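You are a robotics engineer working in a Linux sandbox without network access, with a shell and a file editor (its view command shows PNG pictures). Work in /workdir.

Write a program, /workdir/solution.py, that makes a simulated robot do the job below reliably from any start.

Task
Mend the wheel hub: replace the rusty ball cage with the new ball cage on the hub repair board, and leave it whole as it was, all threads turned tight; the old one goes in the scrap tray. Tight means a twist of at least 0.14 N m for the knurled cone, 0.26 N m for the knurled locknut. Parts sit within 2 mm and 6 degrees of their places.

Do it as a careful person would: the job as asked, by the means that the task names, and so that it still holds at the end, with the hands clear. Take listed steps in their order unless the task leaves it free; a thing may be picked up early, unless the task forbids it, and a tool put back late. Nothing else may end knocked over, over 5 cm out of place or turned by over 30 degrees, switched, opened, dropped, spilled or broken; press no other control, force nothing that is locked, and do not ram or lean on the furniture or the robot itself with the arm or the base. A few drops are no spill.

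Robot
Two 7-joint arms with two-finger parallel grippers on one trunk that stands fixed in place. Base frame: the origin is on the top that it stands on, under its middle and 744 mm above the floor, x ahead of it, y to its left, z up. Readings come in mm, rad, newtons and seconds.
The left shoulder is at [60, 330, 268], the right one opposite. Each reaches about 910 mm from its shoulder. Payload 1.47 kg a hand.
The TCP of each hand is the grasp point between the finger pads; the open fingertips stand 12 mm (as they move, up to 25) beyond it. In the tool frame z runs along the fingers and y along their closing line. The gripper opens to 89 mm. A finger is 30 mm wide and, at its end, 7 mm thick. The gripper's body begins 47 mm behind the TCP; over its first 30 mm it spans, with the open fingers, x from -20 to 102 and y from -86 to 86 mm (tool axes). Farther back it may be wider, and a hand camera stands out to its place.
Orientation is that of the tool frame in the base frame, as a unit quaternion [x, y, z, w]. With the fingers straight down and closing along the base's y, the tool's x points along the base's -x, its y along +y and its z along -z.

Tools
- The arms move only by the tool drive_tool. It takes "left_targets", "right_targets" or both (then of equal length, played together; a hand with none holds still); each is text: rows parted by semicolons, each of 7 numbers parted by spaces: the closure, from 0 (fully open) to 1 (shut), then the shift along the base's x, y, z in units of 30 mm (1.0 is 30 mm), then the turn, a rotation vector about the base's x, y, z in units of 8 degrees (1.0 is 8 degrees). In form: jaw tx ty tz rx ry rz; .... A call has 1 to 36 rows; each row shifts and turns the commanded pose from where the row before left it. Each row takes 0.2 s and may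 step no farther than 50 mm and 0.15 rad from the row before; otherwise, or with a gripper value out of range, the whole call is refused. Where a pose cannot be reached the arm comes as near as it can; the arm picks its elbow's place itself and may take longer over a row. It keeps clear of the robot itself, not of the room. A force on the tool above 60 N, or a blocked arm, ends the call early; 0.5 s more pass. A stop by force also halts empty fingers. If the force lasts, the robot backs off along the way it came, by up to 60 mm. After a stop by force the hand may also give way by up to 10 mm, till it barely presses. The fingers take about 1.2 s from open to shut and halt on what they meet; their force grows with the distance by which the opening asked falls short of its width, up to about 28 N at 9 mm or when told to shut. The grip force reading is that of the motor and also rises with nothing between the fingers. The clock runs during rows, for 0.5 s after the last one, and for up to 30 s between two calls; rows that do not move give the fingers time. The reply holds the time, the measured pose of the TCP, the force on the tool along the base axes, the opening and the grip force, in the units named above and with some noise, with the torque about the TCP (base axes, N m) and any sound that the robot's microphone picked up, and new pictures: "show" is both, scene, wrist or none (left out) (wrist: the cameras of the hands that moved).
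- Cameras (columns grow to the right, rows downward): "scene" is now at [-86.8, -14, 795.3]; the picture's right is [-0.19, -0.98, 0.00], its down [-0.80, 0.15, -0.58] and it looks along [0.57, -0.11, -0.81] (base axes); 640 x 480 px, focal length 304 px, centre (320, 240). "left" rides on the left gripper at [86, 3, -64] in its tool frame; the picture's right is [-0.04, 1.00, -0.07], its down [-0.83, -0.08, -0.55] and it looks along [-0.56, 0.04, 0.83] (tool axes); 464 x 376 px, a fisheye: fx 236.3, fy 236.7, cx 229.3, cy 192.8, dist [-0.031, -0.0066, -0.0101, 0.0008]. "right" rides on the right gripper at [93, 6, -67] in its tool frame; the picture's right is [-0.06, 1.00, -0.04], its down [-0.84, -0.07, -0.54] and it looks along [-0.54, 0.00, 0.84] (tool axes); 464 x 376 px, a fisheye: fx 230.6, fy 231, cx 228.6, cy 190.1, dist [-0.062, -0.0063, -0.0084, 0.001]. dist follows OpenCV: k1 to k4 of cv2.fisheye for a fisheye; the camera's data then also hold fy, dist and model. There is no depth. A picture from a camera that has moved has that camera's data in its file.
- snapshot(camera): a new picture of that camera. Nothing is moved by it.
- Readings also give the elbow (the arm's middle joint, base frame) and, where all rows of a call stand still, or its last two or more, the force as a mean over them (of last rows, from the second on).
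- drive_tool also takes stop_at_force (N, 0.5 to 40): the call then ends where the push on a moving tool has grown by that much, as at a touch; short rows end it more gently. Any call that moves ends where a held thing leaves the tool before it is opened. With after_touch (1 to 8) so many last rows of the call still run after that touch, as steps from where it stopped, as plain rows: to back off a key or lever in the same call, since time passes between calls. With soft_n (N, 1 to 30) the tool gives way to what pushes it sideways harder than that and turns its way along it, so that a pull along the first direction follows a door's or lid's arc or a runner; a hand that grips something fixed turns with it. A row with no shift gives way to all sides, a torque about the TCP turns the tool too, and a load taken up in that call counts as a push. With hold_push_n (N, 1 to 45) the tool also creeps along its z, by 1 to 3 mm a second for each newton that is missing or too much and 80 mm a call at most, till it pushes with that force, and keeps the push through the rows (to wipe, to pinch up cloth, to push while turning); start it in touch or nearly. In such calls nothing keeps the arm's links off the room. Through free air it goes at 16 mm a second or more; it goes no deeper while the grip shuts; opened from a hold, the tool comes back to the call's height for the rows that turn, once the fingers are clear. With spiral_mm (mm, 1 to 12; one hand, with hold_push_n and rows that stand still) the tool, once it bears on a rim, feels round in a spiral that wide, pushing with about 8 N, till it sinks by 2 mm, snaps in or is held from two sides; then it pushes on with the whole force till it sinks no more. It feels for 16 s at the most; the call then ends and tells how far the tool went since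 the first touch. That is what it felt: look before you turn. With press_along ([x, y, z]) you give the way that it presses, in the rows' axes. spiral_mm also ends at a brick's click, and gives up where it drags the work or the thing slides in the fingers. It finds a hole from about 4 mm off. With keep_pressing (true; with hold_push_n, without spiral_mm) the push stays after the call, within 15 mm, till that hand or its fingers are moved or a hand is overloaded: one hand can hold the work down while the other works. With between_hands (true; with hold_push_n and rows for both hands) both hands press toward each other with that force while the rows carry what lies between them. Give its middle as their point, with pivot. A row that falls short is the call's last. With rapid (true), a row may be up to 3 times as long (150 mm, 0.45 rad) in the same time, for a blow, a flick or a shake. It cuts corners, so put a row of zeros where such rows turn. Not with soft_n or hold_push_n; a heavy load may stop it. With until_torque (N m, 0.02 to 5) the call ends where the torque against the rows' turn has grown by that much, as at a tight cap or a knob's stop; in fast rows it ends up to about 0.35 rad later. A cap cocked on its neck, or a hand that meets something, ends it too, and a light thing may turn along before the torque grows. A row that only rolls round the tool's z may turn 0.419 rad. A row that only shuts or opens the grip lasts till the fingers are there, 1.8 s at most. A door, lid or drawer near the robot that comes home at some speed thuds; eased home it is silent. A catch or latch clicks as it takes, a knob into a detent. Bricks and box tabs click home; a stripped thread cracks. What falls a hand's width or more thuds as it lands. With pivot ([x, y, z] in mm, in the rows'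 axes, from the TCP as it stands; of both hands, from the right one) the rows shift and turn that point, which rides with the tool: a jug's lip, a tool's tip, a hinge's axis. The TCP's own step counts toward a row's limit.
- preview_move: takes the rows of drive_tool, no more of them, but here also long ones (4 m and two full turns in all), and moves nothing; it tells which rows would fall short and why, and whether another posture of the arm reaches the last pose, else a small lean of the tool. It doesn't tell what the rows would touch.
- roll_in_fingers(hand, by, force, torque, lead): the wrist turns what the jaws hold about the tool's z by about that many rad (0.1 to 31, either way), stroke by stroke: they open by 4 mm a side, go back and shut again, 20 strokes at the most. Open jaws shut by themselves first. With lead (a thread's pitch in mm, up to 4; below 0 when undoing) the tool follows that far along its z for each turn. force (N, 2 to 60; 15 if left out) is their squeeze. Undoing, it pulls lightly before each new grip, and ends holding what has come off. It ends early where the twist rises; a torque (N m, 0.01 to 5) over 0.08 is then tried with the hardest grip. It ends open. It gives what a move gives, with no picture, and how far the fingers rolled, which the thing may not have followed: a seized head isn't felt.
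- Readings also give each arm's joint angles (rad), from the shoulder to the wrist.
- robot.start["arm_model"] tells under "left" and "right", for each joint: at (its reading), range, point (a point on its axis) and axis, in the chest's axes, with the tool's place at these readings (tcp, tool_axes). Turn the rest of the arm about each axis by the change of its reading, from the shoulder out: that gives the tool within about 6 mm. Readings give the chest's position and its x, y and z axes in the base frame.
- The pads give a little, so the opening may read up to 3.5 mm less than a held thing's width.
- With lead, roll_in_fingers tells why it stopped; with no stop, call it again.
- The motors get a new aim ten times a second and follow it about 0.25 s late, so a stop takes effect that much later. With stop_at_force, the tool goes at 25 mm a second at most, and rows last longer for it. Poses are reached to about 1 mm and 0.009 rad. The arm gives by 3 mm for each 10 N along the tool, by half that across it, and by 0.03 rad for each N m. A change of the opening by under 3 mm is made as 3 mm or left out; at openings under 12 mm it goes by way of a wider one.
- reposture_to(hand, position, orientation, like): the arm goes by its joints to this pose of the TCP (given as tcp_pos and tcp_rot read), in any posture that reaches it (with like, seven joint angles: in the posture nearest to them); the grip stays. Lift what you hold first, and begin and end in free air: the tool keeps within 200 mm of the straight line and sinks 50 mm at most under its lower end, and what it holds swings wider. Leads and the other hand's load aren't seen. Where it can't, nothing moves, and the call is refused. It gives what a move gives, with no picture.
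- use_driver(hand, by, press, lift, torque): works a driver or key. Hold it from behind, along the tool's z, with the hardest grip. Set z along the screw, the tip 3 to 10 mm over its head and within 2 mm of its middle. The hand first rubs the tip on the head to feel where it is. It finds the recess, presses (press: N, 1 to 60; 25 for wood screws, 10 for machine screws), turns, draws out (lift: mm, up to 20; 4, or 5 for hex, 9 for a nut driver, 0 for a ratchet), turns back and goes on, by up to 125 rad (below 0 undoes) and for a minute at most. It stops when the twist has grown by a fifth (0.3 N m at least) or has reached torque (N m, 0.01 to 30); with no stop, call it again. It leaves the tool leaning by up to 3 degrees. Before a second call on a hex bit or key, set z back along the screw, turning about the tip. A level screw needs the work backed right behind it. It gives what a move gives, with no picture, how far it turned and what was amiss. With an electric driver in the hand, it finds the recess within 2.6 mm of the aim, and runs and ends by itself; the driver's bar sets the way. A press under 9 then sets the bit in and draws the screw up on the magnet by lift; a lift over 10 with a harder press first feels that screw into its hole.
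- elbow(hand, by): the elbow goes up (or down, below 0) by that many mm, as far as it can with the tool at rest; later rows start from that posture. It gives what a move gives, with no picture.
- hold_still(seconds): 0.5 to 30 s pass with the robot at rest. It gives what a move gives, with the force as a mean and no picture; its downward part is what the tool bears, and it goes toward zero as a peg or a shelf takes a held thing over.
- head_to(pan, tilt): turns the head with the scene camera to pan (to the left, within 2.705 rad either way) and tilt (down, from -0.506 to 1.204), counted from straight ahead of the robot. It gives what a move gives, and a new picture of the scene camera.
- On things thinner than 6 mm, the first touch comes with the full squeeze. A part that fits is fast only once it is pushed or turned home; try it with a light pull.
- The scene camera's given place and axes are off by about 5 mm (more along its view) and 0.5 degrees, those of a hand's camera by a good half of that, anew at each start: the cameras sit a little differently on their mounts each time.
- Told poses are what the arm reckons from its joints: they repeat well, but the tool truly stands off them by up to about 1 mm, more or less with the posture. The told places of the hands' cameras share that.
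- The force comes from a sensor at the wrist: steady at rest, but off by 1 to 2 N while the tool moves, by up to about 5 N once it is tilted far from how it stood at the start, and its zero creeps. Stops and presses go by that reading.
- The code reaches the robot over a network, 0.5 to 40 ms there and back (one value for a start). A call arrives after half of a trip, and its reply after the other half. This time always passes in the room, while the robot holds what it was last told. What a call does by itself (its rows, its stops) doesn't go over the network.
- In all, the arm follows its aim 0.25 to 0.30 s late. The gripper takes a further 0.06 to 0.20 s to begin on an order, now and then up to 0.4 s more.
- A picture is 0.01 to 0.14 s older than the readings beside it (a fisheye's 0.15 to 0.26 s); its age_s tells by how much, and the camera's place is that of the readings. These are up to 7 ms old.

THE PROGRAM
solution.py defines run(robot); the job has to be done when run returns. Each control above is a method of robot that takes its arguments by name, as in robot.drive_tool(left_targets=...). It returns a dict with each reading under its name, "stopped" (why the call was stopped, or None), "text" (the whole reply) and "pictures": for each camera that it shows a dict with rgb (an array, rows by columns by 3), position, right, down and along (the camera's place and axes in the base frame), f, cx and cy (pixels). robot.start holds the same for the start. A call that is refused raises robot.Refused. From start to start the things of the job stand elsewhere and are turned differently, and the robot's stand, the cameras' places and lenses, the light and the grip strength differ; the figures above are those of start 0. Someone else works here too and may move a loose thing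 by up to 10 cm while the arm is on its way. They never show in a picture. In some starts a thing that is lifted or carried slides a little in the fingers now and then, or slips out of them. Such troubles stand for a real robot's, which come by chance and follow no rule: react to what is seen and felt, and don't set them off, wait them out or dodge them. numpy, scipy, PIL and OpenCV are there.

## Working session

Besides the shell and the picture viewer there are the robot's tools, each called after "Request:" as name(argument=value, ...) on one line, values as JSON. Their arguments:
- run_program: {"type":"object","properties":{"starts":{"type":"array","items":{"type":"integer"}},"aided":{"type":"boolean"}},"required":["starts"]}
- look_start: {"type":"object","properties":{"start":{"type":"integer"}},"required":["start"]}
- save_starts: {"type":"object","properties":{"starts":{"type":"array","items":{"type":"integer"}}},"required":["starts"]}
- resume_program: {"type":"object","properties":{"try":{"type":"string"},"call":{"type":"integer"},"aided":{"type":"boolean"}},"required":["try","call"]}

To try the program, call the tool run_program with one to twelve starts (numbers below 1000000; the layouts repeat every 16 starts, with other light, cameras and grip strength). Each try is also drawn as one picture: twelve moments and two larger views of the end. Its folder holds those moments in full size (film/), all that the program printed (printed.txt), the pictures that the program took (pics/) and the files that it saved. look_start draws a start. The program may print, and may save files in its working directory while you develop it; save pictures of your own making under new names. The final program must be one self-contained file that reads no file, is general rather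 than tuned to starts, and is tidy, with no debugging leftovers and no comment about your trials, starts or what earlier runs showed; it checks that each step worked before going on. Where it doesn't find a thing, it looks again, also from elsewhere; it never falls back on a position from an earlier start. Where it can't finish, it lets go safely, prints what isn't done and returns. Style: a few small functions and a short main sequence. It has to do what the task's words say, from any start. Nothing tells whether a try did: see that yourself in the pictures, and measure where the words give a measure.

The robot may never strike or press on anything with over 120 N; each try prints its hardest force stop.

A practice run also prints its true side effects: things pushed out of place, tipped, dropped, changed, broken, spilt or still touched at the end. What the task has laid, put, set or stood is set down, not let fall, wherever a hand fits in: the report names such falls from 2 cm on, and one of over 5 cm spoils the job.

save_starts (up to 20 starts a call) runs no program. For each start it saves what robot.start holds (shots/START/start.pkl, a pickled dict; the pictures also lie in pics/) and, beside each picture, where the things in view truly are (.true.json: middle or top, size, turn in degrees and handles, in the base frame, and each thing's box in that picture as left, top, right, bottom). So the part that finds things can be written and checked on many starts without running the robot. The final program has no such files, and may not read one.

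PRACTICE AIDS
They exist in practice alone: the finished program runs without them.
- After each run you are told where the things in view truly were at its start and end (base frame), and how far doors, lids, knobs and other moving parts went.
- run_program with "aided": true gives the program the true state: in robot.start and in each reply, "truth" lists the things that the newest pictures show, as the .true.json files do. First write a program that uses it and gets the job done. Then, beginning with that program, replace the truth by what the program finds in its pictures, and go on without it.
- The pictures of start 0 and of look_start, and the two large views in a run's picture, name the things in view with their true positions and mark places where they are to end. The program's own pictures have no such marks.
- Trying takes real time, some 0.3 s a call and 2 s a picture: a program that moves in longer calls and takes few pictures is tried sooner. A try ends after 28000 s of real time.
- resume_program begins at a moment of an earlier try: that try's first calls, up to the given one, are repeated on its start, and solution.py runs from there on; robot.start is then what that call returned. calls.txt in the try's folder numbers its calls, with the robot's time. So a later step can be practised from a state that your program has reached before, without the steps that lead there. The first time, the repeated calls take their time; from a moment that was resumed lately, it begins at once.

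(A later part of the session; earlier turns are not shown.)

```bash
cd /workdir && sed -n 1,420p dev/core2.py
```

```text
"""Mend the wheel hub: swap its rusty ball cage for the new one.

The right hand does the work; the left one holds the stand down while threads are turned.
Places come from the cameras, heights and the hub's size from touch. Units: mm, degrees, N, N m.
"""
from contextlib import suppress
from dataclasses import dataclass

import cv2
import numpy as np
from scipy.spatial.transform import Rotation as Rot

UP, LEVEL = np.array([0.0, 0.0, 1.0]), np.array([1.0, 1.0, 0.0])
OFFSETS = np.dstack([*np.mgrid[-300:301, -300:301], np.zeros((601, 601))])

# Points of a hand, in its tool frame.
TIPS = np.array([0.0, 0.0, 24.7])
SIDE_EDGE = np.array([-15.0, 0.0, 8.0])
LEANING_TIPS = np.array([-2.0, 0.0, 21.5])
REAR_CORNER, FRONT_CORNER = np.array([-14.0, 0.0, 23.5]), np.array([14.0, 0.0, 23.5])
CAMERA = np.array([93.0, 6.0, -67.0])
FULL_GAP = 89.0

# Where the hands wait, and postures that leave the wrists room to turn.
LEFT_REST, RIGHT_REST = np.array([360.0, 170.0, 390.0]), np.array([400.0, -330.0, 315.0])
LEFT_POSTURE, RIGHT_POSTURE = [1.2, 0.1, 0, 2.1, -1.2, 0.5, 0.3], [0, -0.5, 0, 2.1, 0, 1.5, 0]
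STROKE = (15.0, 285.0)
LOOKOUTS = [(20, -40, 0), (120, -50, 0), (240, -40, 0), (240, 80, 0), (110, 90, 0), (-30, 80, 0)]  # from the axle

# The hub's proportions, scaled by the height of the axle as touched.
AXLE_HEIGHT, AXLE_WIDTH, PITCH = 152.0, 9.5, 1.0
FLANGE_HEIGHT, FLANGE_WIDTH, RIM_HEIGHT = 114.5, 52.3, 119.5
LOWER_SEAT, UPPER_SEAT, POST_HEIGHT, TRAY_HEIGHT = 45.2, 114.4, 10.0, 30.0


class Trouble(Exception):
    """A step did not work."""


@dataclass(eq=False)
class Part:
    name: str
    width: float
    height: float
    seat: float               # z of its foot in the whole hub
    hold: float               # fingertips above its foot in a grip
    twist: float = 0.0        # what counts as tight, for a threaded part
    place: np.ndarray = None  # where it lies; None while it is on the axle


# ---------------------------------------------------------------- seeing

def top_view(picture, middle):
    """The picture laid onto the level plane through middle, one pixel for each of OFFSETS."""
    axes = np.array([picture['right'], picture['down'], picture['along']])
    x, y, z = np.moveaxis((middle + OFFSETS - picture['position']) @ axes.T, -1, 0)
    if picture.get('model') == 'fisheye':
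        off = np.hypot(x, y) + 1e-9
        angle = np.minimum(np.arctan2(off, z), 1.35)
        scale = angle * np.polyval([*picture['dist'][::-1], 1], angle ** 2) / off
    else:
        scale = 1 / np.maximum(z, 1)
    column = picture['cx'] + picture['f'] * scale * x
    row = picture['cy'] + picture.get('fy', picture['f']) * scale * y
    view = cv2.remap(np.float32(picture['rgb']), np.float32(column), np.float32(row), cv2.INTER_LINEAR)
    return cv2.GaussianBlur(view, (0, 0), 1.0)


def distances(offset):
    return np.hypot(OFFSETS[..., 0] - offset[0], OFFSETS[..., 1] - offset[1])


def best(score):
    return np.unravel_index(score.argmax(), score.shape)


def blueness(view):
    return (view[..., 2] - view[..., 0]) / (view[..., 2] + view[..., 0] + 60)


def board_mask(view):
    """The largest blue patch with all that stands on it."""
    blue = cv2.morphologyEx(np.uint8(blueness(view) > 0.08), cv2.MORPH_OPEN, np.ones((9, 9)))
    patches, _ = cv2.findContours(blue, cv2.RETR_EXTERNAL, cv2.CHAIN_APPROX_SIMPLE)
    mask = np.zeros_like(blue)
    if patches:
        cv2.fillConvexPoly(mask, cv2.convexHull(max(patches, key=cv2.contourArea)), 1)
    return mask > 0


def tray_score(view):
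    """Near 1 in the middle of a large red patch."""
    return cv2.GaussianBlur(np.float32(view[..., 0] > 1.6 * view[..., 1:].max(-1) + 5), (0, 0), 25)


def disc_score(ground, width):
    """Near 1 in the middle of a round gap of about that width in a map of the ground."""
    angles, score = np.radians(np.arange(0, 360, 15)), 0
    for way in np.c_[np.cos(angles), np.sin(angles)]:
        inside, outside = (np.roll(ground, np.rint(-radius * way).astype(int), (0, 1)) for radius in (0.42 * width - 3, 0.55 * width + 6))
        score += np.clip(3 * (outside - inside) / np.maximum(outside, 0.1) - 0.8, 0, 1) * (outside > 0.04) / len(angles)
    return cv2.GaussianBlur(score, (0, 0), width / 12)


def change(before, after):
    """Near 1 where a view differs from an earlier one by more than a shadow or a small shift."""
    old, new = (shade - 0.75 * shade.mean(-1, keepdims=True) for shade in (np.log(before + 20), np.log(after + 20)))
    new -= np.median((new - old)[before.any(-1)], axis=0)
    leeway = np.ones((7, 7))
    excess = np.maximum(cv2.erode(old, leeway) - new, new - cv2.dilate(old, leeway)).max(-1)
    return np.clip(12 * excess - 0.6, 0, 1)


def redness(view):
    """Hue of the cage in the middle, with the flange taken as grey: near 0.8 for rust, 0.3 for brass."""
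    apart = distances((0, 0))
    red, green, blue = (view[apart < 16] / np.median(view[(apart > 17) & (apart < 22)], axis=0)).T
    weight = np.maximum(red - blue, 0) ** 2
    return weight @ (red - green) / (weight @ (red - blue))


# ---------------------------------------------------------------- moving

def facing(yaw, lean=0.0):
    """Fingers down with the camera toward yaw + 180; a lean above 0 lowers the camera."""
    return Rot.from_euler('ZY', [yaw, -lean], degrees=True) * Rot.from_quat([0, 1, 0, 0])


def yaw_of(rot):
    x, y, _ = rot.apply([0, 1, 0])
    return np.degrees(np.arctan2(-x, y)) % 360


class Arm:
    """Takes a point of one hand to places in the base frame."""

    def __init__(self, robot, side, readings):
        self.robot, self.side, self.readings = robot, side, readings
        self.point, self.opening, self.gripped = TIPS, FULL_GAP, 0
        self.aim, self.aim_rot = self.read('tcp_pos'), self.rot

    def read(self, name):
        return np.array(self.readings[f'{self.side}_{name}'], float)

    rot = property(lambda self: Rot.from_quat(self.read('tcp_rot')))
    at = property(lambda self: self.read('tcp_pos') + self.rot.apply(self.point))
    gap = property(lambda self: float(self.read('finger_gap')))
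    force = property(lambda self: self.read('contact_force'))
    loaded = property(lambda self: self.gripped > 4 and self.gap > min(self.gripped - 3, AXLE_WIDTH + 3))

    def play(self, rows, shift=0 * UP, turn=0 * UP, **options):
        """Shift and turn the commanded pose in equal rows; tells whether something stopped it."""
        row = ' '.join(f'{v:.5f}' for v in (1 - self.opening / FULL_GAP, *shift / 30 / rows, *np.degrees(turn) / 8 / rows))
        for remaining in range(rows, 0, -36):
            targets = {f'{self.side}_targets': '; '.join([row] * min(remaining, 36))}
            self.readings.update(self.robot.drive_tool(**targets, **options))
            if self.readings['stopped']:
                self.aim, self.aim_rot = self.read('tcp_pos'), self.rot
                return True
        self.aim, self.aim_rot = self.aim + shift, Rot.from_rotvec(turn) * self.aim_rot
        miss = self.read('tcp_pos') - self.aim
        if 'hold_push_n' in options:
            self.aim += miss - self.force * [0.2, 0.2, 0.3]
        elif shift.any() and np.linalg.norm(self.force) < 3:
            self.aim += (0.3 if np.linalg.norm(miss) < 1.8 else 0.9) * miss
            self.aim_rot = Rot.from_rotvec(0.3 * (self.rot * self.aim_rot.inv()).as_rotvec()) * self.aim_rot
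        return False

    def go(self, to, rot, step, **options):
        shift, turn = to - rot.apply(self.point) - self.aim, (rot * self.aim_rot.inv()).as_rotvec()
        return self.play(int(max(np.linalg.norm(shift) / step, np.linalg.norm(turn) / 0.145)) + 1, shift, turn, **options)

    def move(self, to, rot=None, step=28.0):
        """Through free air, never the short way round past the wrist's stop."""
        rot = self.aim_rot if rot is None else rot
        yaws = yaw_of(self.aim_rot), yaw_of(rot)
        if np.ptp(yaws) > 150:
            self.go((self.at + to) / 2, facing(np.mean(yaws)), step)
        if self.go(to, rot, step) or np.linalg.norm(self.at - to) > 8:
            self.aim, self.aim_rot = self.read('tcp_pos'), self.rot
            raise Trouble(f'the {self.side} hand does not get there ({self.readings["stopped"] or "out of reach"})')

    def feel(self, to, force=3.0, step=1.5):
        """Toward a place till the hand touches something; tells whether it did."""
        return self.go(to, self.aim_rot, step, stop_at_force=force)

    def roll(self, yaw, pitch=0.0, step=23.0, **options):
        by = yaw - yaw_of(self.aim_rot)
        return self.play(int(abs(by) / step) + 1, pitch * by / 360 * UP, np.radians(by) * UP, **options)

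    def jaws(self, gap):
        self.opening = min(gap, FULL_GAP)
        self.play(2)
        self.gripped = 0 if gap else self.gap

    def reposture(self, to, rot, like):
        self.readings.update(self.robot.reposture_to(
            hand=self.side, position=list(to - rot.apply(self.point)), orientation=list(rot.as_quat()), like=like))
        self.aim, self.aim_rot = self.read('tcp_pos'), self.rot


# ---------------------------------------------------------------- the job

class Job:
    def __init__(self, robot):
        readings = dict(robot.start)
        self.robot, self.left, self.arm = robot, Arm(robot, 'left', readings), Arm(robot, 'right', readings)
        self.floor, self.top, self.scale = 0.0, AXLE_HEIGHT + 45, 1.0  # safe guesses till they are touched
        self.camera_error = np.zeros(3)
        self.parts, self.stand_held = [], False

    # Finding things.

    def picture(self):
        self.arm.play(1)
        return self.robot.snapshot(camera='right')['pictures']['right']

    def picture_over(self, place, yaw=270):
        rot = facing(yaw, -20)
        self.arm.move(place + (self.top + 142) * UP - rot.apply(CAMERA - self.arm.point), rot)
        return self.picture()

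    def view(self, picture, place, height, yaw=270):
        return top_view(picture, place + (self.floor + height) * UP - facing(yaw).apply(self.camera_error))

    def look_down(self, place, height, yaw=270):
        return self.view(self.picture_over(place, yaw), place, height, yaw)

    def look_round(self):
        self.arm.opening = 0
        return [self.picture_over(place) for place in self.lookouts]

    def look(self, place, height, width, taken=(), yaw=270):
        """Where a disc of that width (the tray, with none) is seen from above a place, or None."""
        view = self.look_down(place, height, yaw)
        score = (disc_score(blueness(view), width) if width else tray_score(view)) * board_mask(view)
        for other, radius in taken:
            score[distances(other - place) < radius] = 0
        likeliest = best(score + (score > 0.65) * (distances((0, 0)) < 12))
        note('LOOK', round(width), round(score[likeliest], 2), place + OFFSETS[likeliest])
        return place + OFFSETS[likeliest] if score[likeliest] > 0.65 else None

    def find(self, near, height, width, taken=()):
        """Look from several places till a thing is seen right under the camera; None if it never is."""
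        for aside in ((0, 0, 0), (110, 0, 0), (-70, 0, 0), (0, -90, 0), (0, 70, 0)):
            seen = near + aside
            for _ in range(3):
                place, seen = seen, self.look(seen, height, width, taken)
                if seen is None:
                    break
                if np.linalg.norm(seen - place) < 10:
                    return seen
        return None

    def find_board(self):
        for pan in (-0.25, -0.6, 0.1):
            picture = self.robot.head_to(pan=pan, tilt=1.0)['pictures']['scene']
            middle = np.array(picture['position']) - np.array(picture['along']) * picture['position'][2] / picture['along'][2]
            board = board_mask(top_view(picture, middle))
            note('BOARD', board.sum(), middle + OFFSETS[board].mean(0))
            if board.sum() > 60000:
                return middle + OFFSETS[board].mean(0)
        raise Trouble('the board is not found')

    def find_hub(self, near, height=FLANGE_HEIGHT, width=FLANGE_WIDTH):
        """Two opposite views give the axle's place and the camera's error."""
        one = self.find(near, height, width, self.others())
        other = None if one is None else self.look(one, height, width, yaw=90)
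        if other is None or np.linalg.norm(other - one) > 20:
            raise Trouble('the hub is not found')
        self.axle = (one + other) / 2
        self.camera_error += facing(270).inv().apply(self.axle - one)

    def others(self, part=None):
        return [(other.place, other.width / 2 + 10) for other in self.parts if other is not part and other.place is not None]

    def find_part(self, part):
        """Sets where it lies on the board; one that is not there counts as being on the axle."""
        taken = [(self.axle, 40), (self.post, 0 if part is self.new else 12), *self.others(part)]
        part.place = self.find(self.axle + (150, 0, 0) if part.place is None else part.place, part.height, part.width, taken)

    def find_stray(self, part):
        """Where a thing of its size has turned up since the survey, on the table, the board or the stand; or None."""
        pairs, middle, finds = list(zip(self.first_round, self.look_round())), self.axle + (100, 0, 0), []
        for height in (-6, 6, 27):
            changes = [change(*(self.view(picture, middle, height) for picture in pair)) for pair in pairs]
            score = disc_score(1 - cv2.dilate(np.sort(changes, axis=0)[-2], np.ones((3, 3))), part.width)
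            for other, radius in [(self.axle, 20), (self.post, 15), *self.others(part)]:
                score[distances(other - middle) < radius] = 0
            agreement = (score > 0.6) * score * cv2.GaussianBlur(np.mean(changes, axis=0), (0, 0), part.width / 3)
            finds.append((agreement.max(), middle + OFFSETS[best(agreement)] + (self.floor + height) * UP))
            note('STRAY', round(score[best(agreement)], 2), round(finds[-1][0], 2), finds[-1][1])
        agreement, place = max(finds, key=lambda find: find[0])
        return place if agreement > 0.04 else None

    def free_spot(self, tall=False, roomy=False):
        """Bare board with room for the fingers, out of the way of both hands."""
        self.arm.move(self.axle + self.arm.at[2] * UP, facing(180))
        blue = cv2.morphologyEx(np.uint8(blueness(self.view(self.picture(), self.axle, 0, 180)) > 0.08), cv2.MORPH_CLOSE, np.ones((5, 5)))
        room = cv2.distanceTransform(blue, cv2.DIST_L2, 5)
        x, y = OFFSETS[..., 0], OFFSETS[..., 1]
        allowed, liked = ((x > -75) & (y > 0), (-30, 105)) if tall else ((x > 60) | (x > -20) & (y < 0), (85, -70))
        allowed &= (x > 110) | (not roomy)
        score = np.minimum(room, 60 if roomy else 38) - 0.05 * distances(liked)
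        spot = best(np.where(allowed & (distances((0, 0)) > 108), score, -np.inf))
        note('SPOT', OFFSETS[spot], room[spot])
        if room[spot] < 22:
            raise Trouble('there is no free room on the board')
        return self.axle + OFFSETS[spot]

    # Touching and gripping.

    def rise(self, extra=0.0):
        self.arm.move(self.arm.at * LEVEL + (self.top + 18 + extra) * UP)

    def outward(self, place, limit):
        """The yaw, within a limit of 180, that turns the camera away from the hub."""
        x, y, _ = place - self.axle
        return 180 + np.clip(np.degrees(np.arctan2(y, x)), -limit, limit)

    def hover(self, place, height, rot=None):
        self.arm.move(place + self.arm.at[2] * UP, rot)
        self.arm.move(place + (self.floor + height) * UP, rot)

    def touch(self, place, highest, lowest):
        """The z of what the shut fingers meet at a place."""
        self.arm.opening = 0
        self.hover(place, highest, facing(180))
        if not self.arm.feel(place + (self.floor + lowest) * UP, step=2):
            raise Trouble(f'nothing is felt at {np.round(place)}')
        return self.arm.at[2]

    def pinch(self, place, level, width, yaws):
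        """Shut on a thing from each yaw in turn; gives its middle as felt."""
        arm = self.arm
        for yaw in yaws:
            arm.jaws(width + 13)
            arm.roll(yaw)
            arm.go(place + level * UP, facing(yaw), 5, stop_at_force=4)
            before = arm.force
            arm.jaws(0)
            across = arm.rot.apply([0, 1, 0]) * LEVEL
            place = place + across * ((arm.at - place + 0.1 * (arm.force - before)) @ across)
        return place

    def centre(self):
        """Feel where the axle is now."""
        self.arm.opening = self.nut.width + 13
        self.hover(self.axle, self.top - self.floor + 12, facing(180))
        axle = self.pinch(self.axle, self.top - 12 * self.scale, self.nut.width, (270, 180))
        note('AXLE', axle, axle - self.axle, self.arm.read('joint angles'), self.left.force)
        if self.arm.gap < AXLE_WIDTH / 2:
            raise Trouble('the axle is not felt')
        self.axle = axle
        self.arm.jaws(self.nut.width + 8)

    def stack_top(self, part):
        """The z of the top of what is on the axle, felt close beside it."""
        arm, expected = self.arm, part.seat + part.height
        arm.move(self.axle + (self.top + 8) * UP, facing(yaw_of(arm.aim_rot)))
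        arm.jaws(AXLE_WIDTH * self.scale + 3.5)
        if not arm.feel(self.axle + (expected + 8) * UP, step=4):
            arm.feel(self.axle + (expected - 6) * UP)
        top = arm.at[2]
        note('STACK', part.name, round(top - expected, 2))
        arm.move(arm.at + 2 * UP)
        return top

    def fits(self, part):
        return -3 < self.arm.gap - part.width < 1.3

    def check_grip(self, part):
        if not self.fits(part):
            self.arm.jaws(part.width + 8)
            raise Trouble(f'the fingers do not get hold of the {part.name}')

    def check_held(self, part):
        if not self.arm.loaded:
            raise Trouble(f'the {part.name} has left the fingers')

    def seated(self, part):
        return -1.5 < self.stack_top(part) - part.seat - part.height < 2.7

    def grip_level(self, part):
        foot = self.stack_top(part) - part.height
        if foot < part.seat - 4:
            raise Trouble(f'the {part.name} is not on the axle')
        return foot + part.hold

    def grip(self, part, level, yaw):
        """Take a part on the axle from above."""
        self.arm.jaws(part.width + 8)
        self.arm.roll(yaw)
        self.arm.go(self.axle + level * UP, facing(yaw), 5, stop_at_force=6)
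        self.arm.jaws(0)
        self.check_grip(part)

    # The left hand.

    def hold_stand(self):
        left = self.left
        if self.stand_held and left.force[2] > 12:
            return
        self.rise()
        self.arm.move(self.axle + (110, -20, self.top + 18), facing(180))
        self.free_stand()
        spot = self.axle + np.array([-40, 14, 22]) * self.scale + self.floor * UP
        rot = facing(np.degrees(np.arctan2(spot[1], spot[0])), 40) * Rot.from_euler('z', -90, degrees=True)
        left.opening, self.stand_held = 0, True
        left.move(spot + (-20, 110, 310))
        left.reposture(spot + (-10, 70, 190), rot, LEFT_POSTURE)
        left.move(spot + (-8, 35, 60), rot)
        left.move(spot + 14 * UP, rot, step=10)
        if not left.feel(spot - 8 * UP):
            raise Trouble('the stand is not felt')
        before, press = left.force, dict(hold_push_n=20, press_along=[0, 0, -1], keep_pressing=True)
        left.play(8, **press)
        for _ in range(2):  # give way sideways, so that the stand is pressed but not shoved
            left.play(3, 0.25 * (left.force - before) * LEVEL, **press)
```

```bash
cd /workdir && sed -n 420,900p dev/core2.py
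```

```text
    def free_stand(self):
        if self.stand_held:
            self.stand_held = False
            self.left.go(self.left.at + (-4, 14, 25), self.left.aim_rot, 6)
            for to in (self.axle + (-50, 84, 215), self.axle + (-60, 124, 340), LEFT_REST):
                self.left.move(to)

    # Threads.

    def unscrew(self, part):
        """Stroke by stroke, till a light pull lifts it."""
        arm = self.arm
        level = first = self.grip_level(part)
        for stroke in range(18):
            self.grip(part, level, STROKE[0])
            stiff = arm.roll(STROKE[1], PITCH * self.scale, until_torque=0.1)
            if stiff:
                arm.roll(STROKE[1], PITCH * self.scale, step=10)
            if not arm.feel(self.axle + (level + 6) * UP, force=5, step=2.5):
                return
            level += PITCH * self.scale * np.ptp(STROKE) / 360
            if stiff:
                arm.jaws(part.width + 8)
                level = self.grip_level(part)
            if stroke > 3 and level < first + 0.5:
                break
        raise Trouble(f'the {part.name} does not come undone')

    def run_down(self, part):
        level = self.grip_level(part)
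        for _ in range(16):
            self.grip(part, level, STROKE[1])
            if self.arm.roll(STROKE[0], 1.5 * PITCH, step=14, until_torque=0.08):
                break
            level = max(level - PITCH * self.scale * np.ptp(STROKE) / 360, part.seat + part.hold)
        self.arm.jaws(part.width + 8)

    def tighten(self, part):
        """Turn slowly to well over the twist asked for; slipping pads get there over several strokes."""
        for margin in (1.4, 1.4, 1.4, 1.4, 1.4, 1.2, 1.0):
            self.grip(part, part.seat + part.hold, STROKE[1])
            if self.arm.roll(STROKE[0], step=4, until_torque=margin * part.twist):
                note('TIGHT', part.name, margin, self.arm.read('torque'))
                break
        else:
            print(f'Not confirmed: the pads slip on the {part.name} before {part.twist} N m is felt.')
        self.arm.jaws(part.width + 8)

    # Carrying.

    def lift(self, part):
        clear = max(part.hold, 0)
        if self.arm.feel(self.arm.at * LEVEL + (self.top + clear + 10) * UP, force=8, step=5):
            raise Trouble(f'the {part.name} sticks')
        self.rise(clear + 4)
        self.check_held(part)

    def park(self, part, spot=None):
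        arm = self.arm
        spot = self.free_spot(tall=part is self.shell) if spot is None else spot
        self.hover(spot, max(part.hold, 0) + 12)
        self.check_held(part)
        if not arm.feel(spot + (self.floor + part.hold - 10) * UP):
            raise Trouble(f'the {part.name} does not meet the board')
        part.place = arm.at * LEVEL
        arm.jaws(part.width + 14)
        self.rise()

    def fetch(self, part, foot):
        """Take a part where it lies, from two sides in turn so that it sits in the middle of the hand."""
        arm, level = self.arm, foot + max(part.hold, 0.4)
        arm.opening = part.width + 13
        for yaws in self.outward(part.place, 45) + np.array([(45, -45), (-45, 45), (0, 90), (90, 0)]):
            self.hover(part.place, max(part.height + 10, TRAY_HEIGHT + 8), facing(yaws[0]))
            arm.feel(part.place + level * UP, force=4, step=5)
            if arm.at[2] < level + 4:
                part.place = self.pinch(part.place, level, part.width, yaws)
                return self.check_grip(part)
        raise Trouble(f'there is no room for the fingers round the {part.name}')

    def slide_on(self, part, slack):
        """Lower the held part over the axle till it is no more than slack above its seat."""
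        arm, place, hold = self.arm, self.axle, max(part.hold, 0.4)
        self.hover(place, self.top - self.floor + hold + 8)
        for _ in range(4):
            self.check_held(part)
            for foot, step in ((self.top - 6, 2), (part.seat + slack + 3, 5), (part.seat - 3, 1.5)):
                if arm.at[2] > foot + hold and arm.feel(place + (foot + hold) * UP, step=step):
                    break
            note('SLIDE', part.name, 'to top', round(arm.at[2] - hold - self.top, 1), 'to seat', round(arm.at[2] - hold - part.seat, 1))
            if arm.at[2] - hold < part.seat + slack:
                part.place = None
                return
            arm.play(4, hold_push_n=6, spiral_mm=4, press_along=[0, 0, -1])
            place = arm.at * LEVEL
        raise Trouble(f'the {part.name} does not go onto the axle')

    # The steps.

    def survey(self):
        """Find the hub and measure the board's height and the hub's size."""
        self.left.move(self.left.at * LEVEL + LEFT_REST[2] * UP)
        self.left.move(LEFT_REST)
        self.find_hub(self.find_board())
        top = self.touch(self.axle, AXLE_HEIGHT + 38, AXLE_HEIGHT - 30)
        self.rise()
        floor = self.touch(self.free_spot(), 35, -15)
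        self.rise()
        scale = (top - floor) / AXLE_HEIGHT
        note('FLOOR', floor, scale, self.camera_error)
        if not 0.85 < scale < 1.15:
            raise Trouble('the top of the axle is not found')
        self.floor, self.top, self.scale = floor, top, scale
        self.parts = self.nut, self.spacer, self.cone, self.shell, self.old, self.new = [
            Part(name, width * scale, height * scale, floor + seat * scale, hold * scale, twist)
            for name, width, height, seat, hold, twist in (
                ('locknut', 24.1, 8.0, 138.6, -2.0, 0.26),
                ('spacer', 18.0, 8.0, 130.6, 0.4, 0),
                ('cone', 25.0, 14.2, 116.4, 5.8, 0.14),
                ('hub shell', FLANGE_WIDTH, 74.3, 47.2, 55.5, 0),
                ('rusty cage', 26.0, 7.1, UPPER_SEAT, 0.4, 0),
                ('new cage', 26.0, 7.1, UPPER_SEAT, 0.4, 0))]
        self.post = self.new.place = self.find(self.axle + (150, 0, 0), self.new.height, self.new.width, [(self.axle, 40)])
        if self.post is None:
            raise Trouble('the new cage is not found')
        self.lookouts = self.axle + LOOKOUTS
        self.first_round = self.look_round()

    def take_off(self, part):
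        if part.place is not None:
            return
        if part.twist:
            self.hold_stand()
        self.centre()
        if part.twist:
            self.unscrew(part)
        else:
            self.grip(part, self.grip_level(part), 180)
        self.lift(part)
        self.arm.roll(180)
        self.park(part)

    def find_rust(self):
        """Tells whether the rusty cage is the lower one, under the shell."""
        self.free_stand()
        hue = redness(self.look_down(self.axle, RIM_HEIGHT * self.scale))
        note('RUST', hue)
        self.lower = hue < 0.55
        if self.lower:
            self.old.seat = self.new.seat = self.floor + LOWER_SEAT * self.scale
        return self.lower

    def grip_upper_cage(self):
        """It stands so little above the shell's rim that only the fingers' sharp side edges catch it."""
        arm, rim = self.arm, self.floor + RIM_HEIGHT * self.scale
        arm.opening = self.old.width + 4.5
        self.rise(20)
        arm.roll(270)
        arm.point = SIDE_EDGE
        arm.move(self.axle + (self.top + 30) * UP, facing(270, -90))
        arm.move(self.axle + (rim + 7) * UP, facing(270, -90), step=12)
        arm.feel(self.axle + (rim - 4) * UP)
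        for _ in range(7):  # up if the rim stops the fingers, down if they pass over the cage
            shift = 0.4 if arm.gap > self.old.width else -0.7
            arm.jaws(self.old.width + 4.5)
            arm.play(1, shift * UP)
            arm.jaws(0)
            if self.fits(self.old):
                break

    def grip_lower_cage(self):
        """The hand leans, for the axle is longer than the fingers."""
        arm = self.arm
        arm.opening = self.old.width + 12
        self.rise(7)
        arm.point = LEANING_TIPS
        self.hover(self.axle, self.old.seat - self.floor + 35, facing(110, 26))
        arm.feel(self.axle + self.old.seat * UP, step=4)
        arm.jaws(0)

    def scrap(self, part):
        arm = self.arm
        if part.place is None:
            self.centre()
            self.grip_lower_cage() if self.lower else self.grip_upper_cage()
            self.check_grip(part)
        else:
            self.fetch(part, self.floor)
        self.lift(part)
        self.rise(20)
        tray = self.find(self.axle + (170, 0, 0), 15, 0)
        if tray is None:
            raise Trouble('the scrap tray is not found')
        self.hover(tray, 42, facing(270, -40) if arm.point is SIDE_EDGE else facing(180, 5))
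        self.check_held(part)
        arm.feel(tray + (self.floor - 5) * UP, step=3)
        note('TRAY', arm.at[2] - self.floor)
        if arm.at[2] > self.floor + 24:
            raise Trouble('the bottom of the tray is not felt')
        arm.jaws(part.width + 10)
        part.place = tray

    def fetch_new_cage(self, part):
        """From its post or from the board; leaning, if it is to go to the lower seat."""
        arm, lean = self.arm, facing(110 if self.old.place[1] > part.place[1] else 250, 26)
        top = self.touch(part.place, TRAY_HEIGHT + 8, 2)
        note('PEG', top - self.floor)
        foot = self.floor + POST_HEIGHT * (top > self.floor + part.height + POST_HEIGHT / 2)
        self.hover(part.place, TRAY_HEIGHT + 8)
        self.fetch(part, foot)
        if self.lower:
            arm.jaws(part.width + 12)
            arm.move(arm.at + 30 * UP)
            arm.point = LEANING_TIPS
            arm.move(part.place + (foot + 30) * UP, lean)
            arm.go(part.place + foot * UP, lean, 3, stop_at_force=3)
            arm.jaws(0)
            self.check_grip(part)
            arm.point = arm.rot.inv().apply(part.place + (foot + part.hold) * UP - arm.read('tcp_pos')) * [1, 0, 1]
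        arm.feel(arm.at + 14 * UP, force=8, step=3)
        self.check_held(part)

    def bring(self, part):
        """From where it lies onto the axle."""
        arm = self.arm
        self.fetch_new_cage(part) if part is self.new else self.fetch(part, self.floor)
        self.rise(max(part.hold, 0) + 6)
        upright = arm.point is TIPS
        arm.move(self.axle + arm.at[2] * UP, facing(180) if upright else facing(110, 26))
        self.slide_on(part, 11 * self.scale if part.twist else 8 if part is self.new and upright else 2)
        if part.twist:
            arm.play(1, -UP)
            arm.roll(STROKE[0], PITCH, step=14, until_torque=0.08)
        arm.jaws(part.width + 10)
        self.rise(6)
        arm.point = TIPS

    def put_on(self, part):
        if part.twist:
            self.hold_stand()
        self.centre()
        self.rise()
        self.find_part(part)
        self.centre() if part.place is None else self.bring(part)
        if part.twist:
            self.run_down(part)
        out_of_reach = part is self.new and self.lower  # the height of the shell on it tells
        if not out_of_reach and not self.seated(part):
            self.take_off(part)
            raise Trouble(f'the {part.name} did not get to its seat')
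        if part.twist:
            self.tighten(part)
        self.rise()

    def rest(self):
        self.arm.move(self.arm.at * LEVEL + max(self.arm.at[2], 260) * UP)
        self.arm.point = TIPS
        self.arm.move(RIGHT_REST)
        with suppress(self.robot.Refused):
            self.arm.reposture(RIGHT_REST, facing(180), RIGHT_POSTURE)

    # When a step fails.

    def let_go(self, part):
        """Set down a loose part; leave one that is fast where it is."""
        if part and self.arm.loaded:
            try:
                self.lift(part)
                self.arm.point = TIPS
                self.rise(max(part.hold, 0) + 20)
                self.park(part)
            except Trouble as trouble:
                print(f'While letting go: {trouble}.')
        self.arm.jaws(self.arm.gap + 8)
        try:
            self.rest()
        finally:
            self.free_stand()

    def pick_up(self, part, place):
        """Take a stray part any way that works, leaning away from the hub if that is near; tells whether it did."""
        arm, near = self.arm, np.linalg.norm((place - self.axle) * LEVEL) < 95
        for turn, yaw in ((0, 90), (35, 180), (-35, 135)):
            rot = facing(self.outward(place, 110) + turn, 26) if near else facing(yaw)
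            arm.opening = part.width + 16
            self.rise(7)
            arm.move(place * LEVEL + arm.at[2] * UP, rot)
            for aside in (0, 8, -8):
                target = place + rot.apply([aside, 0, 0]) * LEVEL
                arm.jaws(part.width + 16)
                if arm.feel(target + 22 * UP, step=5):
                    continue
                arm.feel(target - 25 * UP, force=4, step=3)
                arm.jaws(0)
                if part.height - 2.5 < arm.gap < part.width + 3:
                    return True
                arm.jaws(part.width + 16)
                arm.move(target + 22 * UP)
        self.rise(7)
        return False

    def lies_right(self, part):
        """On its foot, it is at its full width on top from both sides. Otherwise it is turned to face along y."""
        arm = self.arm
        arm.opening = part.width + 13
        self.hover(part.place, 35, facing(270))
        for yaw in (270, 180):
            part.place = self.pinch(part.place, self.floor + part.height - 3.5, part.width, [yaw])
            right = self.fits(part)
            note('LIES', yaw, arm.gap)
            if not right:
                arm.roll(180)
                break
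        arm.jaws(part.width + 13)
        arm.move(part.place + (self.floor + 45) * UP)
        return right

    def tip_over(self, part):
        """A quarter turn about x: taken with the hand leaning one way, set down with it leaning the other."""
        arm = self.arm
        self.hover(part.place, 45, facing(270))
        for arm.point, lean, gap in ((REAR_CORNER, -65, 0), (FRONT_CORNER, 22, part.width + 13)):
            arm.move(part.place + (self.floor + 40) * UP, facing(270, lean))
            arm.feel(part.place + (self.floor - 5) * UP, step=3)
            arm.jaws(gap)
            arm.move(arm.at + 40 * UP)
        arm.point = TIPS

    def rescue(self, part):
        """Bring a small part that fell or was moved to a free spot, and onto its foot."""
        spot = self.free_spot(roomy=True)
        for _ in range(8):
            place = self.find_stray(part)
            if place is None:
                return
            if np.linalg.norm((place - spot) * LEVEL) < 25:
                part.place = place * LEVEL
            elif self.pick_up(part, place):
                self.lift(part)
                self.arm.move(spot + self.arm.at[2] * UP, self.arm.aim_rot)
                self.park(part, spot)
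            else:
                return
            if self.lies_right(part):
                return self.rise()
            self.tip_over(part)
            self.rise()

    def attempt(self, step, *parts):
        """Do a step; after a failure let go, see where things are now and try again."""
        for again in (False, True, True):
            try:
                self.rest()
                if again and parts:
                    bare = () if self.shell.place is None else (LOWER_SEAT, self.old.width)
                    self.find_hub(self.axle, *bare)
                    if parts[0] is not self.shell:
                        self.rescue(*parts)
                    self.find_part(*parts)
                return step(*parts)
            except (Trouble, self.robot.Refused) as trouble:
                print(f'Trouble: {trouble}.')
                self.let_go(parts[0] if parts else None)
        raise Trouble(' '.join([step.__name__.replace('_', ' '), *(f'the {part.name}' for part in parts)]))


def run(robot):
    job = Job(robot)
    try:
        job.attempt(job.survey)
        stack = [job.nut, job.spacer, job.cone]
        for part in stack:
            job.attempt(job.take_off, part)
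        if job.attempt(job.find_rust):
            stack.append(job.shell)
            job.attempt(job.take_off, job.shell)
        job.attempt(job.scrap, job.old)
        for part in [job.new, *reversed(stack)]:
            job.attempt(job.put_on, part)
        job.let_go(None)
        print('The hub is mended.')
    except (Trouble, robot.Refused) as trouble:
        print(f'Not done: {trouble}, and the steps after that.')
```

```bash
cd /workdir && cat dev/wrap.py dev/x_drop2.py dev/res.py dev/lg.sh; ls; ls dev
```

```text
# ---- practice logging ----
import warnings as _w; _w.simplefilter('ignore')
import pickle as _pk, traceback as _tb, builtins as _bi
np.set_printoptions(suppress=True, precision=2, linewidth=250)
_inner = run
_log = open('log.txt', 'w')
_state = {'n': 0, 'seen': set(), 'last': {}, 'k': 0}
def note(*a):
    _bi.print('#', *a, file=_log, flush=True)
def print(*a):
    note('PRINT', *a); _bi.print(*a)
class _Spy:
    def __init__(s, r): s._r = r; s.start = r.start; s.Refused = r.Refused
    def __getattr__(s, name):
        f = getattr(s._r, name)
        def g(**kw):
            fr = [x.name for x in _tb.extract_stack()[:-1] if x.filename.endswith('solution.py') or x.filename == _tb.extract_stack()[-1].filename]
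            who = '>'.join(x for x in fr if x not in ('run', 'play', 'go', 'attempt', 'stay', '<listcomp>', '<module>'))[-44:]
            try: r = f(**kw)
            except s._r.Refused as e:
                note('REFUSED', who, name, str(e)[:200]); raise
            _state['n'] += 1; n = _state['n']
            opts = {k: (round(v, 2) if isinstance(v, float) else v) for k, v in kw.items() if not k.endswith('targets') and k not in ('hand', 'position', 'orientation', 'like', 'camera')}
            if 'time' in r and not who.endswith('view'):
                _state['last'] = {k: v for k, v in r.items() if k not in ('pictures', 'truth', 'text')}
                h = 'left' if 'left_targets' in kw or kw.get('hand') == 'left' else 'right'
                e = (Rot.from_quat(r[h + '_tcp_rot']) * Rot.from_quat([0, 1, 0, 0])).as_euler('ZYX', degrees=True)
                ex = [l for l in r['text'].split('\n') if not l.startswith(('left', 'right', 'chest', 'head', 'time', 'stops so', 'hardest press'))]
                ex = ' | '.join(ex).replace('the force on the tool changed by as much as was asked; the commanded pose now lies on the row\'s line, as far along as the tool got', 'TOUCH').replace('stopped: stopped in ', '').replace(' (right hand)', '').replace('stopped in ', '')
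                fm = lambda v: ','.join('%g' % x for x in v)
                _bi.print(n, '%.0fs' % r['time'], who, *([name] if name != 'drive_tool' else []), *(['LEFT'] if h == 'left' else []), fm(r[h + '_tcp_pos']), 'R' + fm(np.round(e, 1)), 'F' + fm(r[h + '_contact_force']), 'T%g' % r[h + '_torque'][2], 'g%g/%g' % (r[h + '_finger_gap'], r[h + '_grip_force']), ' '.join('%s=%s' % kv for kv in opts.items()).replace('stop_at_force', 'saf'), ex, file=_log, flush=True)
            for cam, p in (r.get('pictures') or {}).items():
                q = dict(p); q['rgb'] = cv2.imencode('.png', p['rgb'])[1]
                _pk.dump({'pic': q, 'state': _state['last'], 'truth': r.get('truth'), 'who': who}, open('p%03d_%s.pkl' % (n, cam), 'wb'))
                _bi.print(n, 'PIC', cam, who, file=_log, flush=True)
            for t in r.get('truth') or []:
                if any(w in t['name'] for w in ('cage', 'shell', 'knurled', 'axle', 'tray')) and 'centre' in t:
                    key = (t['name'], tuple(t['centre']), t.get('yaw'), t.get('tilt'))
                    if key not in _state['seen']:
                        _state['seen'].add(key); _bi.print('    TRUE', t['name'], *['%g' % v for v in t['centre']], 'yaw', t.get('yaw'), 'tilt', t.get('tilt'), file=_log, flush=True)
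            if r.get('truth'): _state['truth'] = r['truth']
            return r
        return g
def run(robot):
    try: _inner(_Spy(robot))
    except Exception:
        note(_tb.format_exc()); print(_tb.format_exc()[-120:])

def run(robot):
    job = Job(robot)
    job.attempt(job.survey)
    rng = np.random.default_rng(int(job.floor * 100 + job.axle[0]))
    names = {'locknut': 'knurled locknut', 'spacer': 'axle spacer', 'cone': 'knurled cone', 'new cage': 'ball cage'}
    def where(part):
        c = [t for t in _state['truth'] if t['name'] == names[part.name] and 'centre' in t]
        c.sort(key=lambda t: t['centre'][2])
        return '%s tilt %s' % (np.round(c[0]['centre'] - job.axle - job.floor * UP), c[0].get('tilt')) if c else 'unseen'
    def drop(part):
        arm = job.arm
        job.rest(); job.rise(); job.find_part(part)
        job.fetch(part, job.floor + 10 * (np.linalg.norm(part.place - job.post) < 8))
        job.rise(10)
        u = rng.uniform(0, 0.9)
        arm.move(part.place * (1 - u) + job.axle * u + arm.at[2] * UP, facing(180, rng.uniform(-60, 20)))
        arm.jaws(part.width + 6)
        note('DROP', part.name)
        for k in range(2):
            try:
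                job.let_go(part); job.find_hub(job.axle); w = where(part); t0 = _state['last']['time']; n0 = _state['n']
                job.rescue(part); job.find_part(part)
                note('RESULT', part.name, n0, w, '->', where(part), None if part.place is None else np.round(part.place - job.axle), round(_state['last']['time'] - t0))
                if part.place is not None: return True
            except Trouble as t:
                note('RESULT', part.name, _state['n'], 'trouble', t)
        job.let_go(part)
    job.lower = False
    for part in (job.nut, job.spacer, job.cone): job.attempt(job.take_off, part)
    if rng.uniform() < 0.36:
        job.free_stand(); job.attempt(job.take_off, job.shell)
        part, arm = job.shell, job.arm
        job.rest(); job.rise(); job.find_part(part); job.fetch(part, job.floor); job.rise(62)
        u = rng.uniform(0, 0.7)
        arm.move(part.place * (1 - u) + job.axle * u + arm.at[2] * UP, facing(180, rng.uniform(-8, 8)))
        arm.jaws(part.width + 3); job.let_go(part)
        for p in job.look_round():
            pass
        note('RESULT shell', u, [(t['name'], np.round(t['centre'] - job.axle - job.floor * UP), t.get('tilt')) for t in _state['truth'] if 'cage' in t['name'] or 'shell' in t['name']])
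        job.find_hub(job.axle, LOWER_SEAT, job.old.width)
        return
    for part in (job.nut, job.cone, job.cone):
        if not drop(part): return
    for part in (job.cone, job.spacer, job.nut): job.attempt(job.put_on, part)
    job.let_go(None)
import sys,re
for r in sys.argv[1:]:
    out='';st=[];n=0
    for l in open(f'/workdir/runs/{r}/log.txt'):
        if l[0].isdigit(): n=l.split()[0]
        if l.startswith('# STRAY'):
            v=[float(x) for x in re.findall(r'-?[0-9.]+',l)]; st.append(v)
            if len(st)==3: b=max(st,key=lambda v:v[1]); out+=' @%s S%.2f(%d,%d,%d)'%(n,b[1],*b[2:]); st=[]
        elif l.startswith('# LIES'): out+=' L'+l.split()[-1]
        elif l.startswith('# RESULT'): out+='\n   => '+re.sub(r'\.(?=[ \],])|array|[()]','',re.sub(r'  +',' ',l[9:]))
        elif l.startswith('# PRINT'): out+=' @%s !%s'%(n,l[17:60].strip())
    print('==',r,out.rstrip())
#!/bin/bash
# lg.sh run from to [true-filter]
awk -v a=$2 -v b=$3 '/^[0-9]/{n=$1} n>=a && n<=b' /workdir/runs/$1/log.txt | grep -v "PIC" | awk -v f="${4:-XXX}" '!/TRUE/ || $0~f' | sed -E 's/ [a-z_>]*>([a-z_]+>[a-z_]+) / \1 /; s/  +/ /g; s/ R([-0-9]+)[^ ]*/ R\1/' | sed -E "s/ T-?[0-9.]+ g/ g/; s/ [0-9]+s / /; s/ saf=[0-9.]+//; s/TRUE (knurled |axle )?//; s/ yaw [-0-9.]+//" | cut -c1-${5:-170}
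dev
pics
runs
shots
solution.py
start0
arm.py
base.py
cam.py
core1.py
core2.py
core2_v16.py
core2_v18.py
exp.py
geo.py
holes.py
holes2.py
kin.py
kin2.py
lg.sh
mont.py
res.py
show.py
vt.py
wrap.py
x_drop.py
x_drop2.py
x_left.py
```

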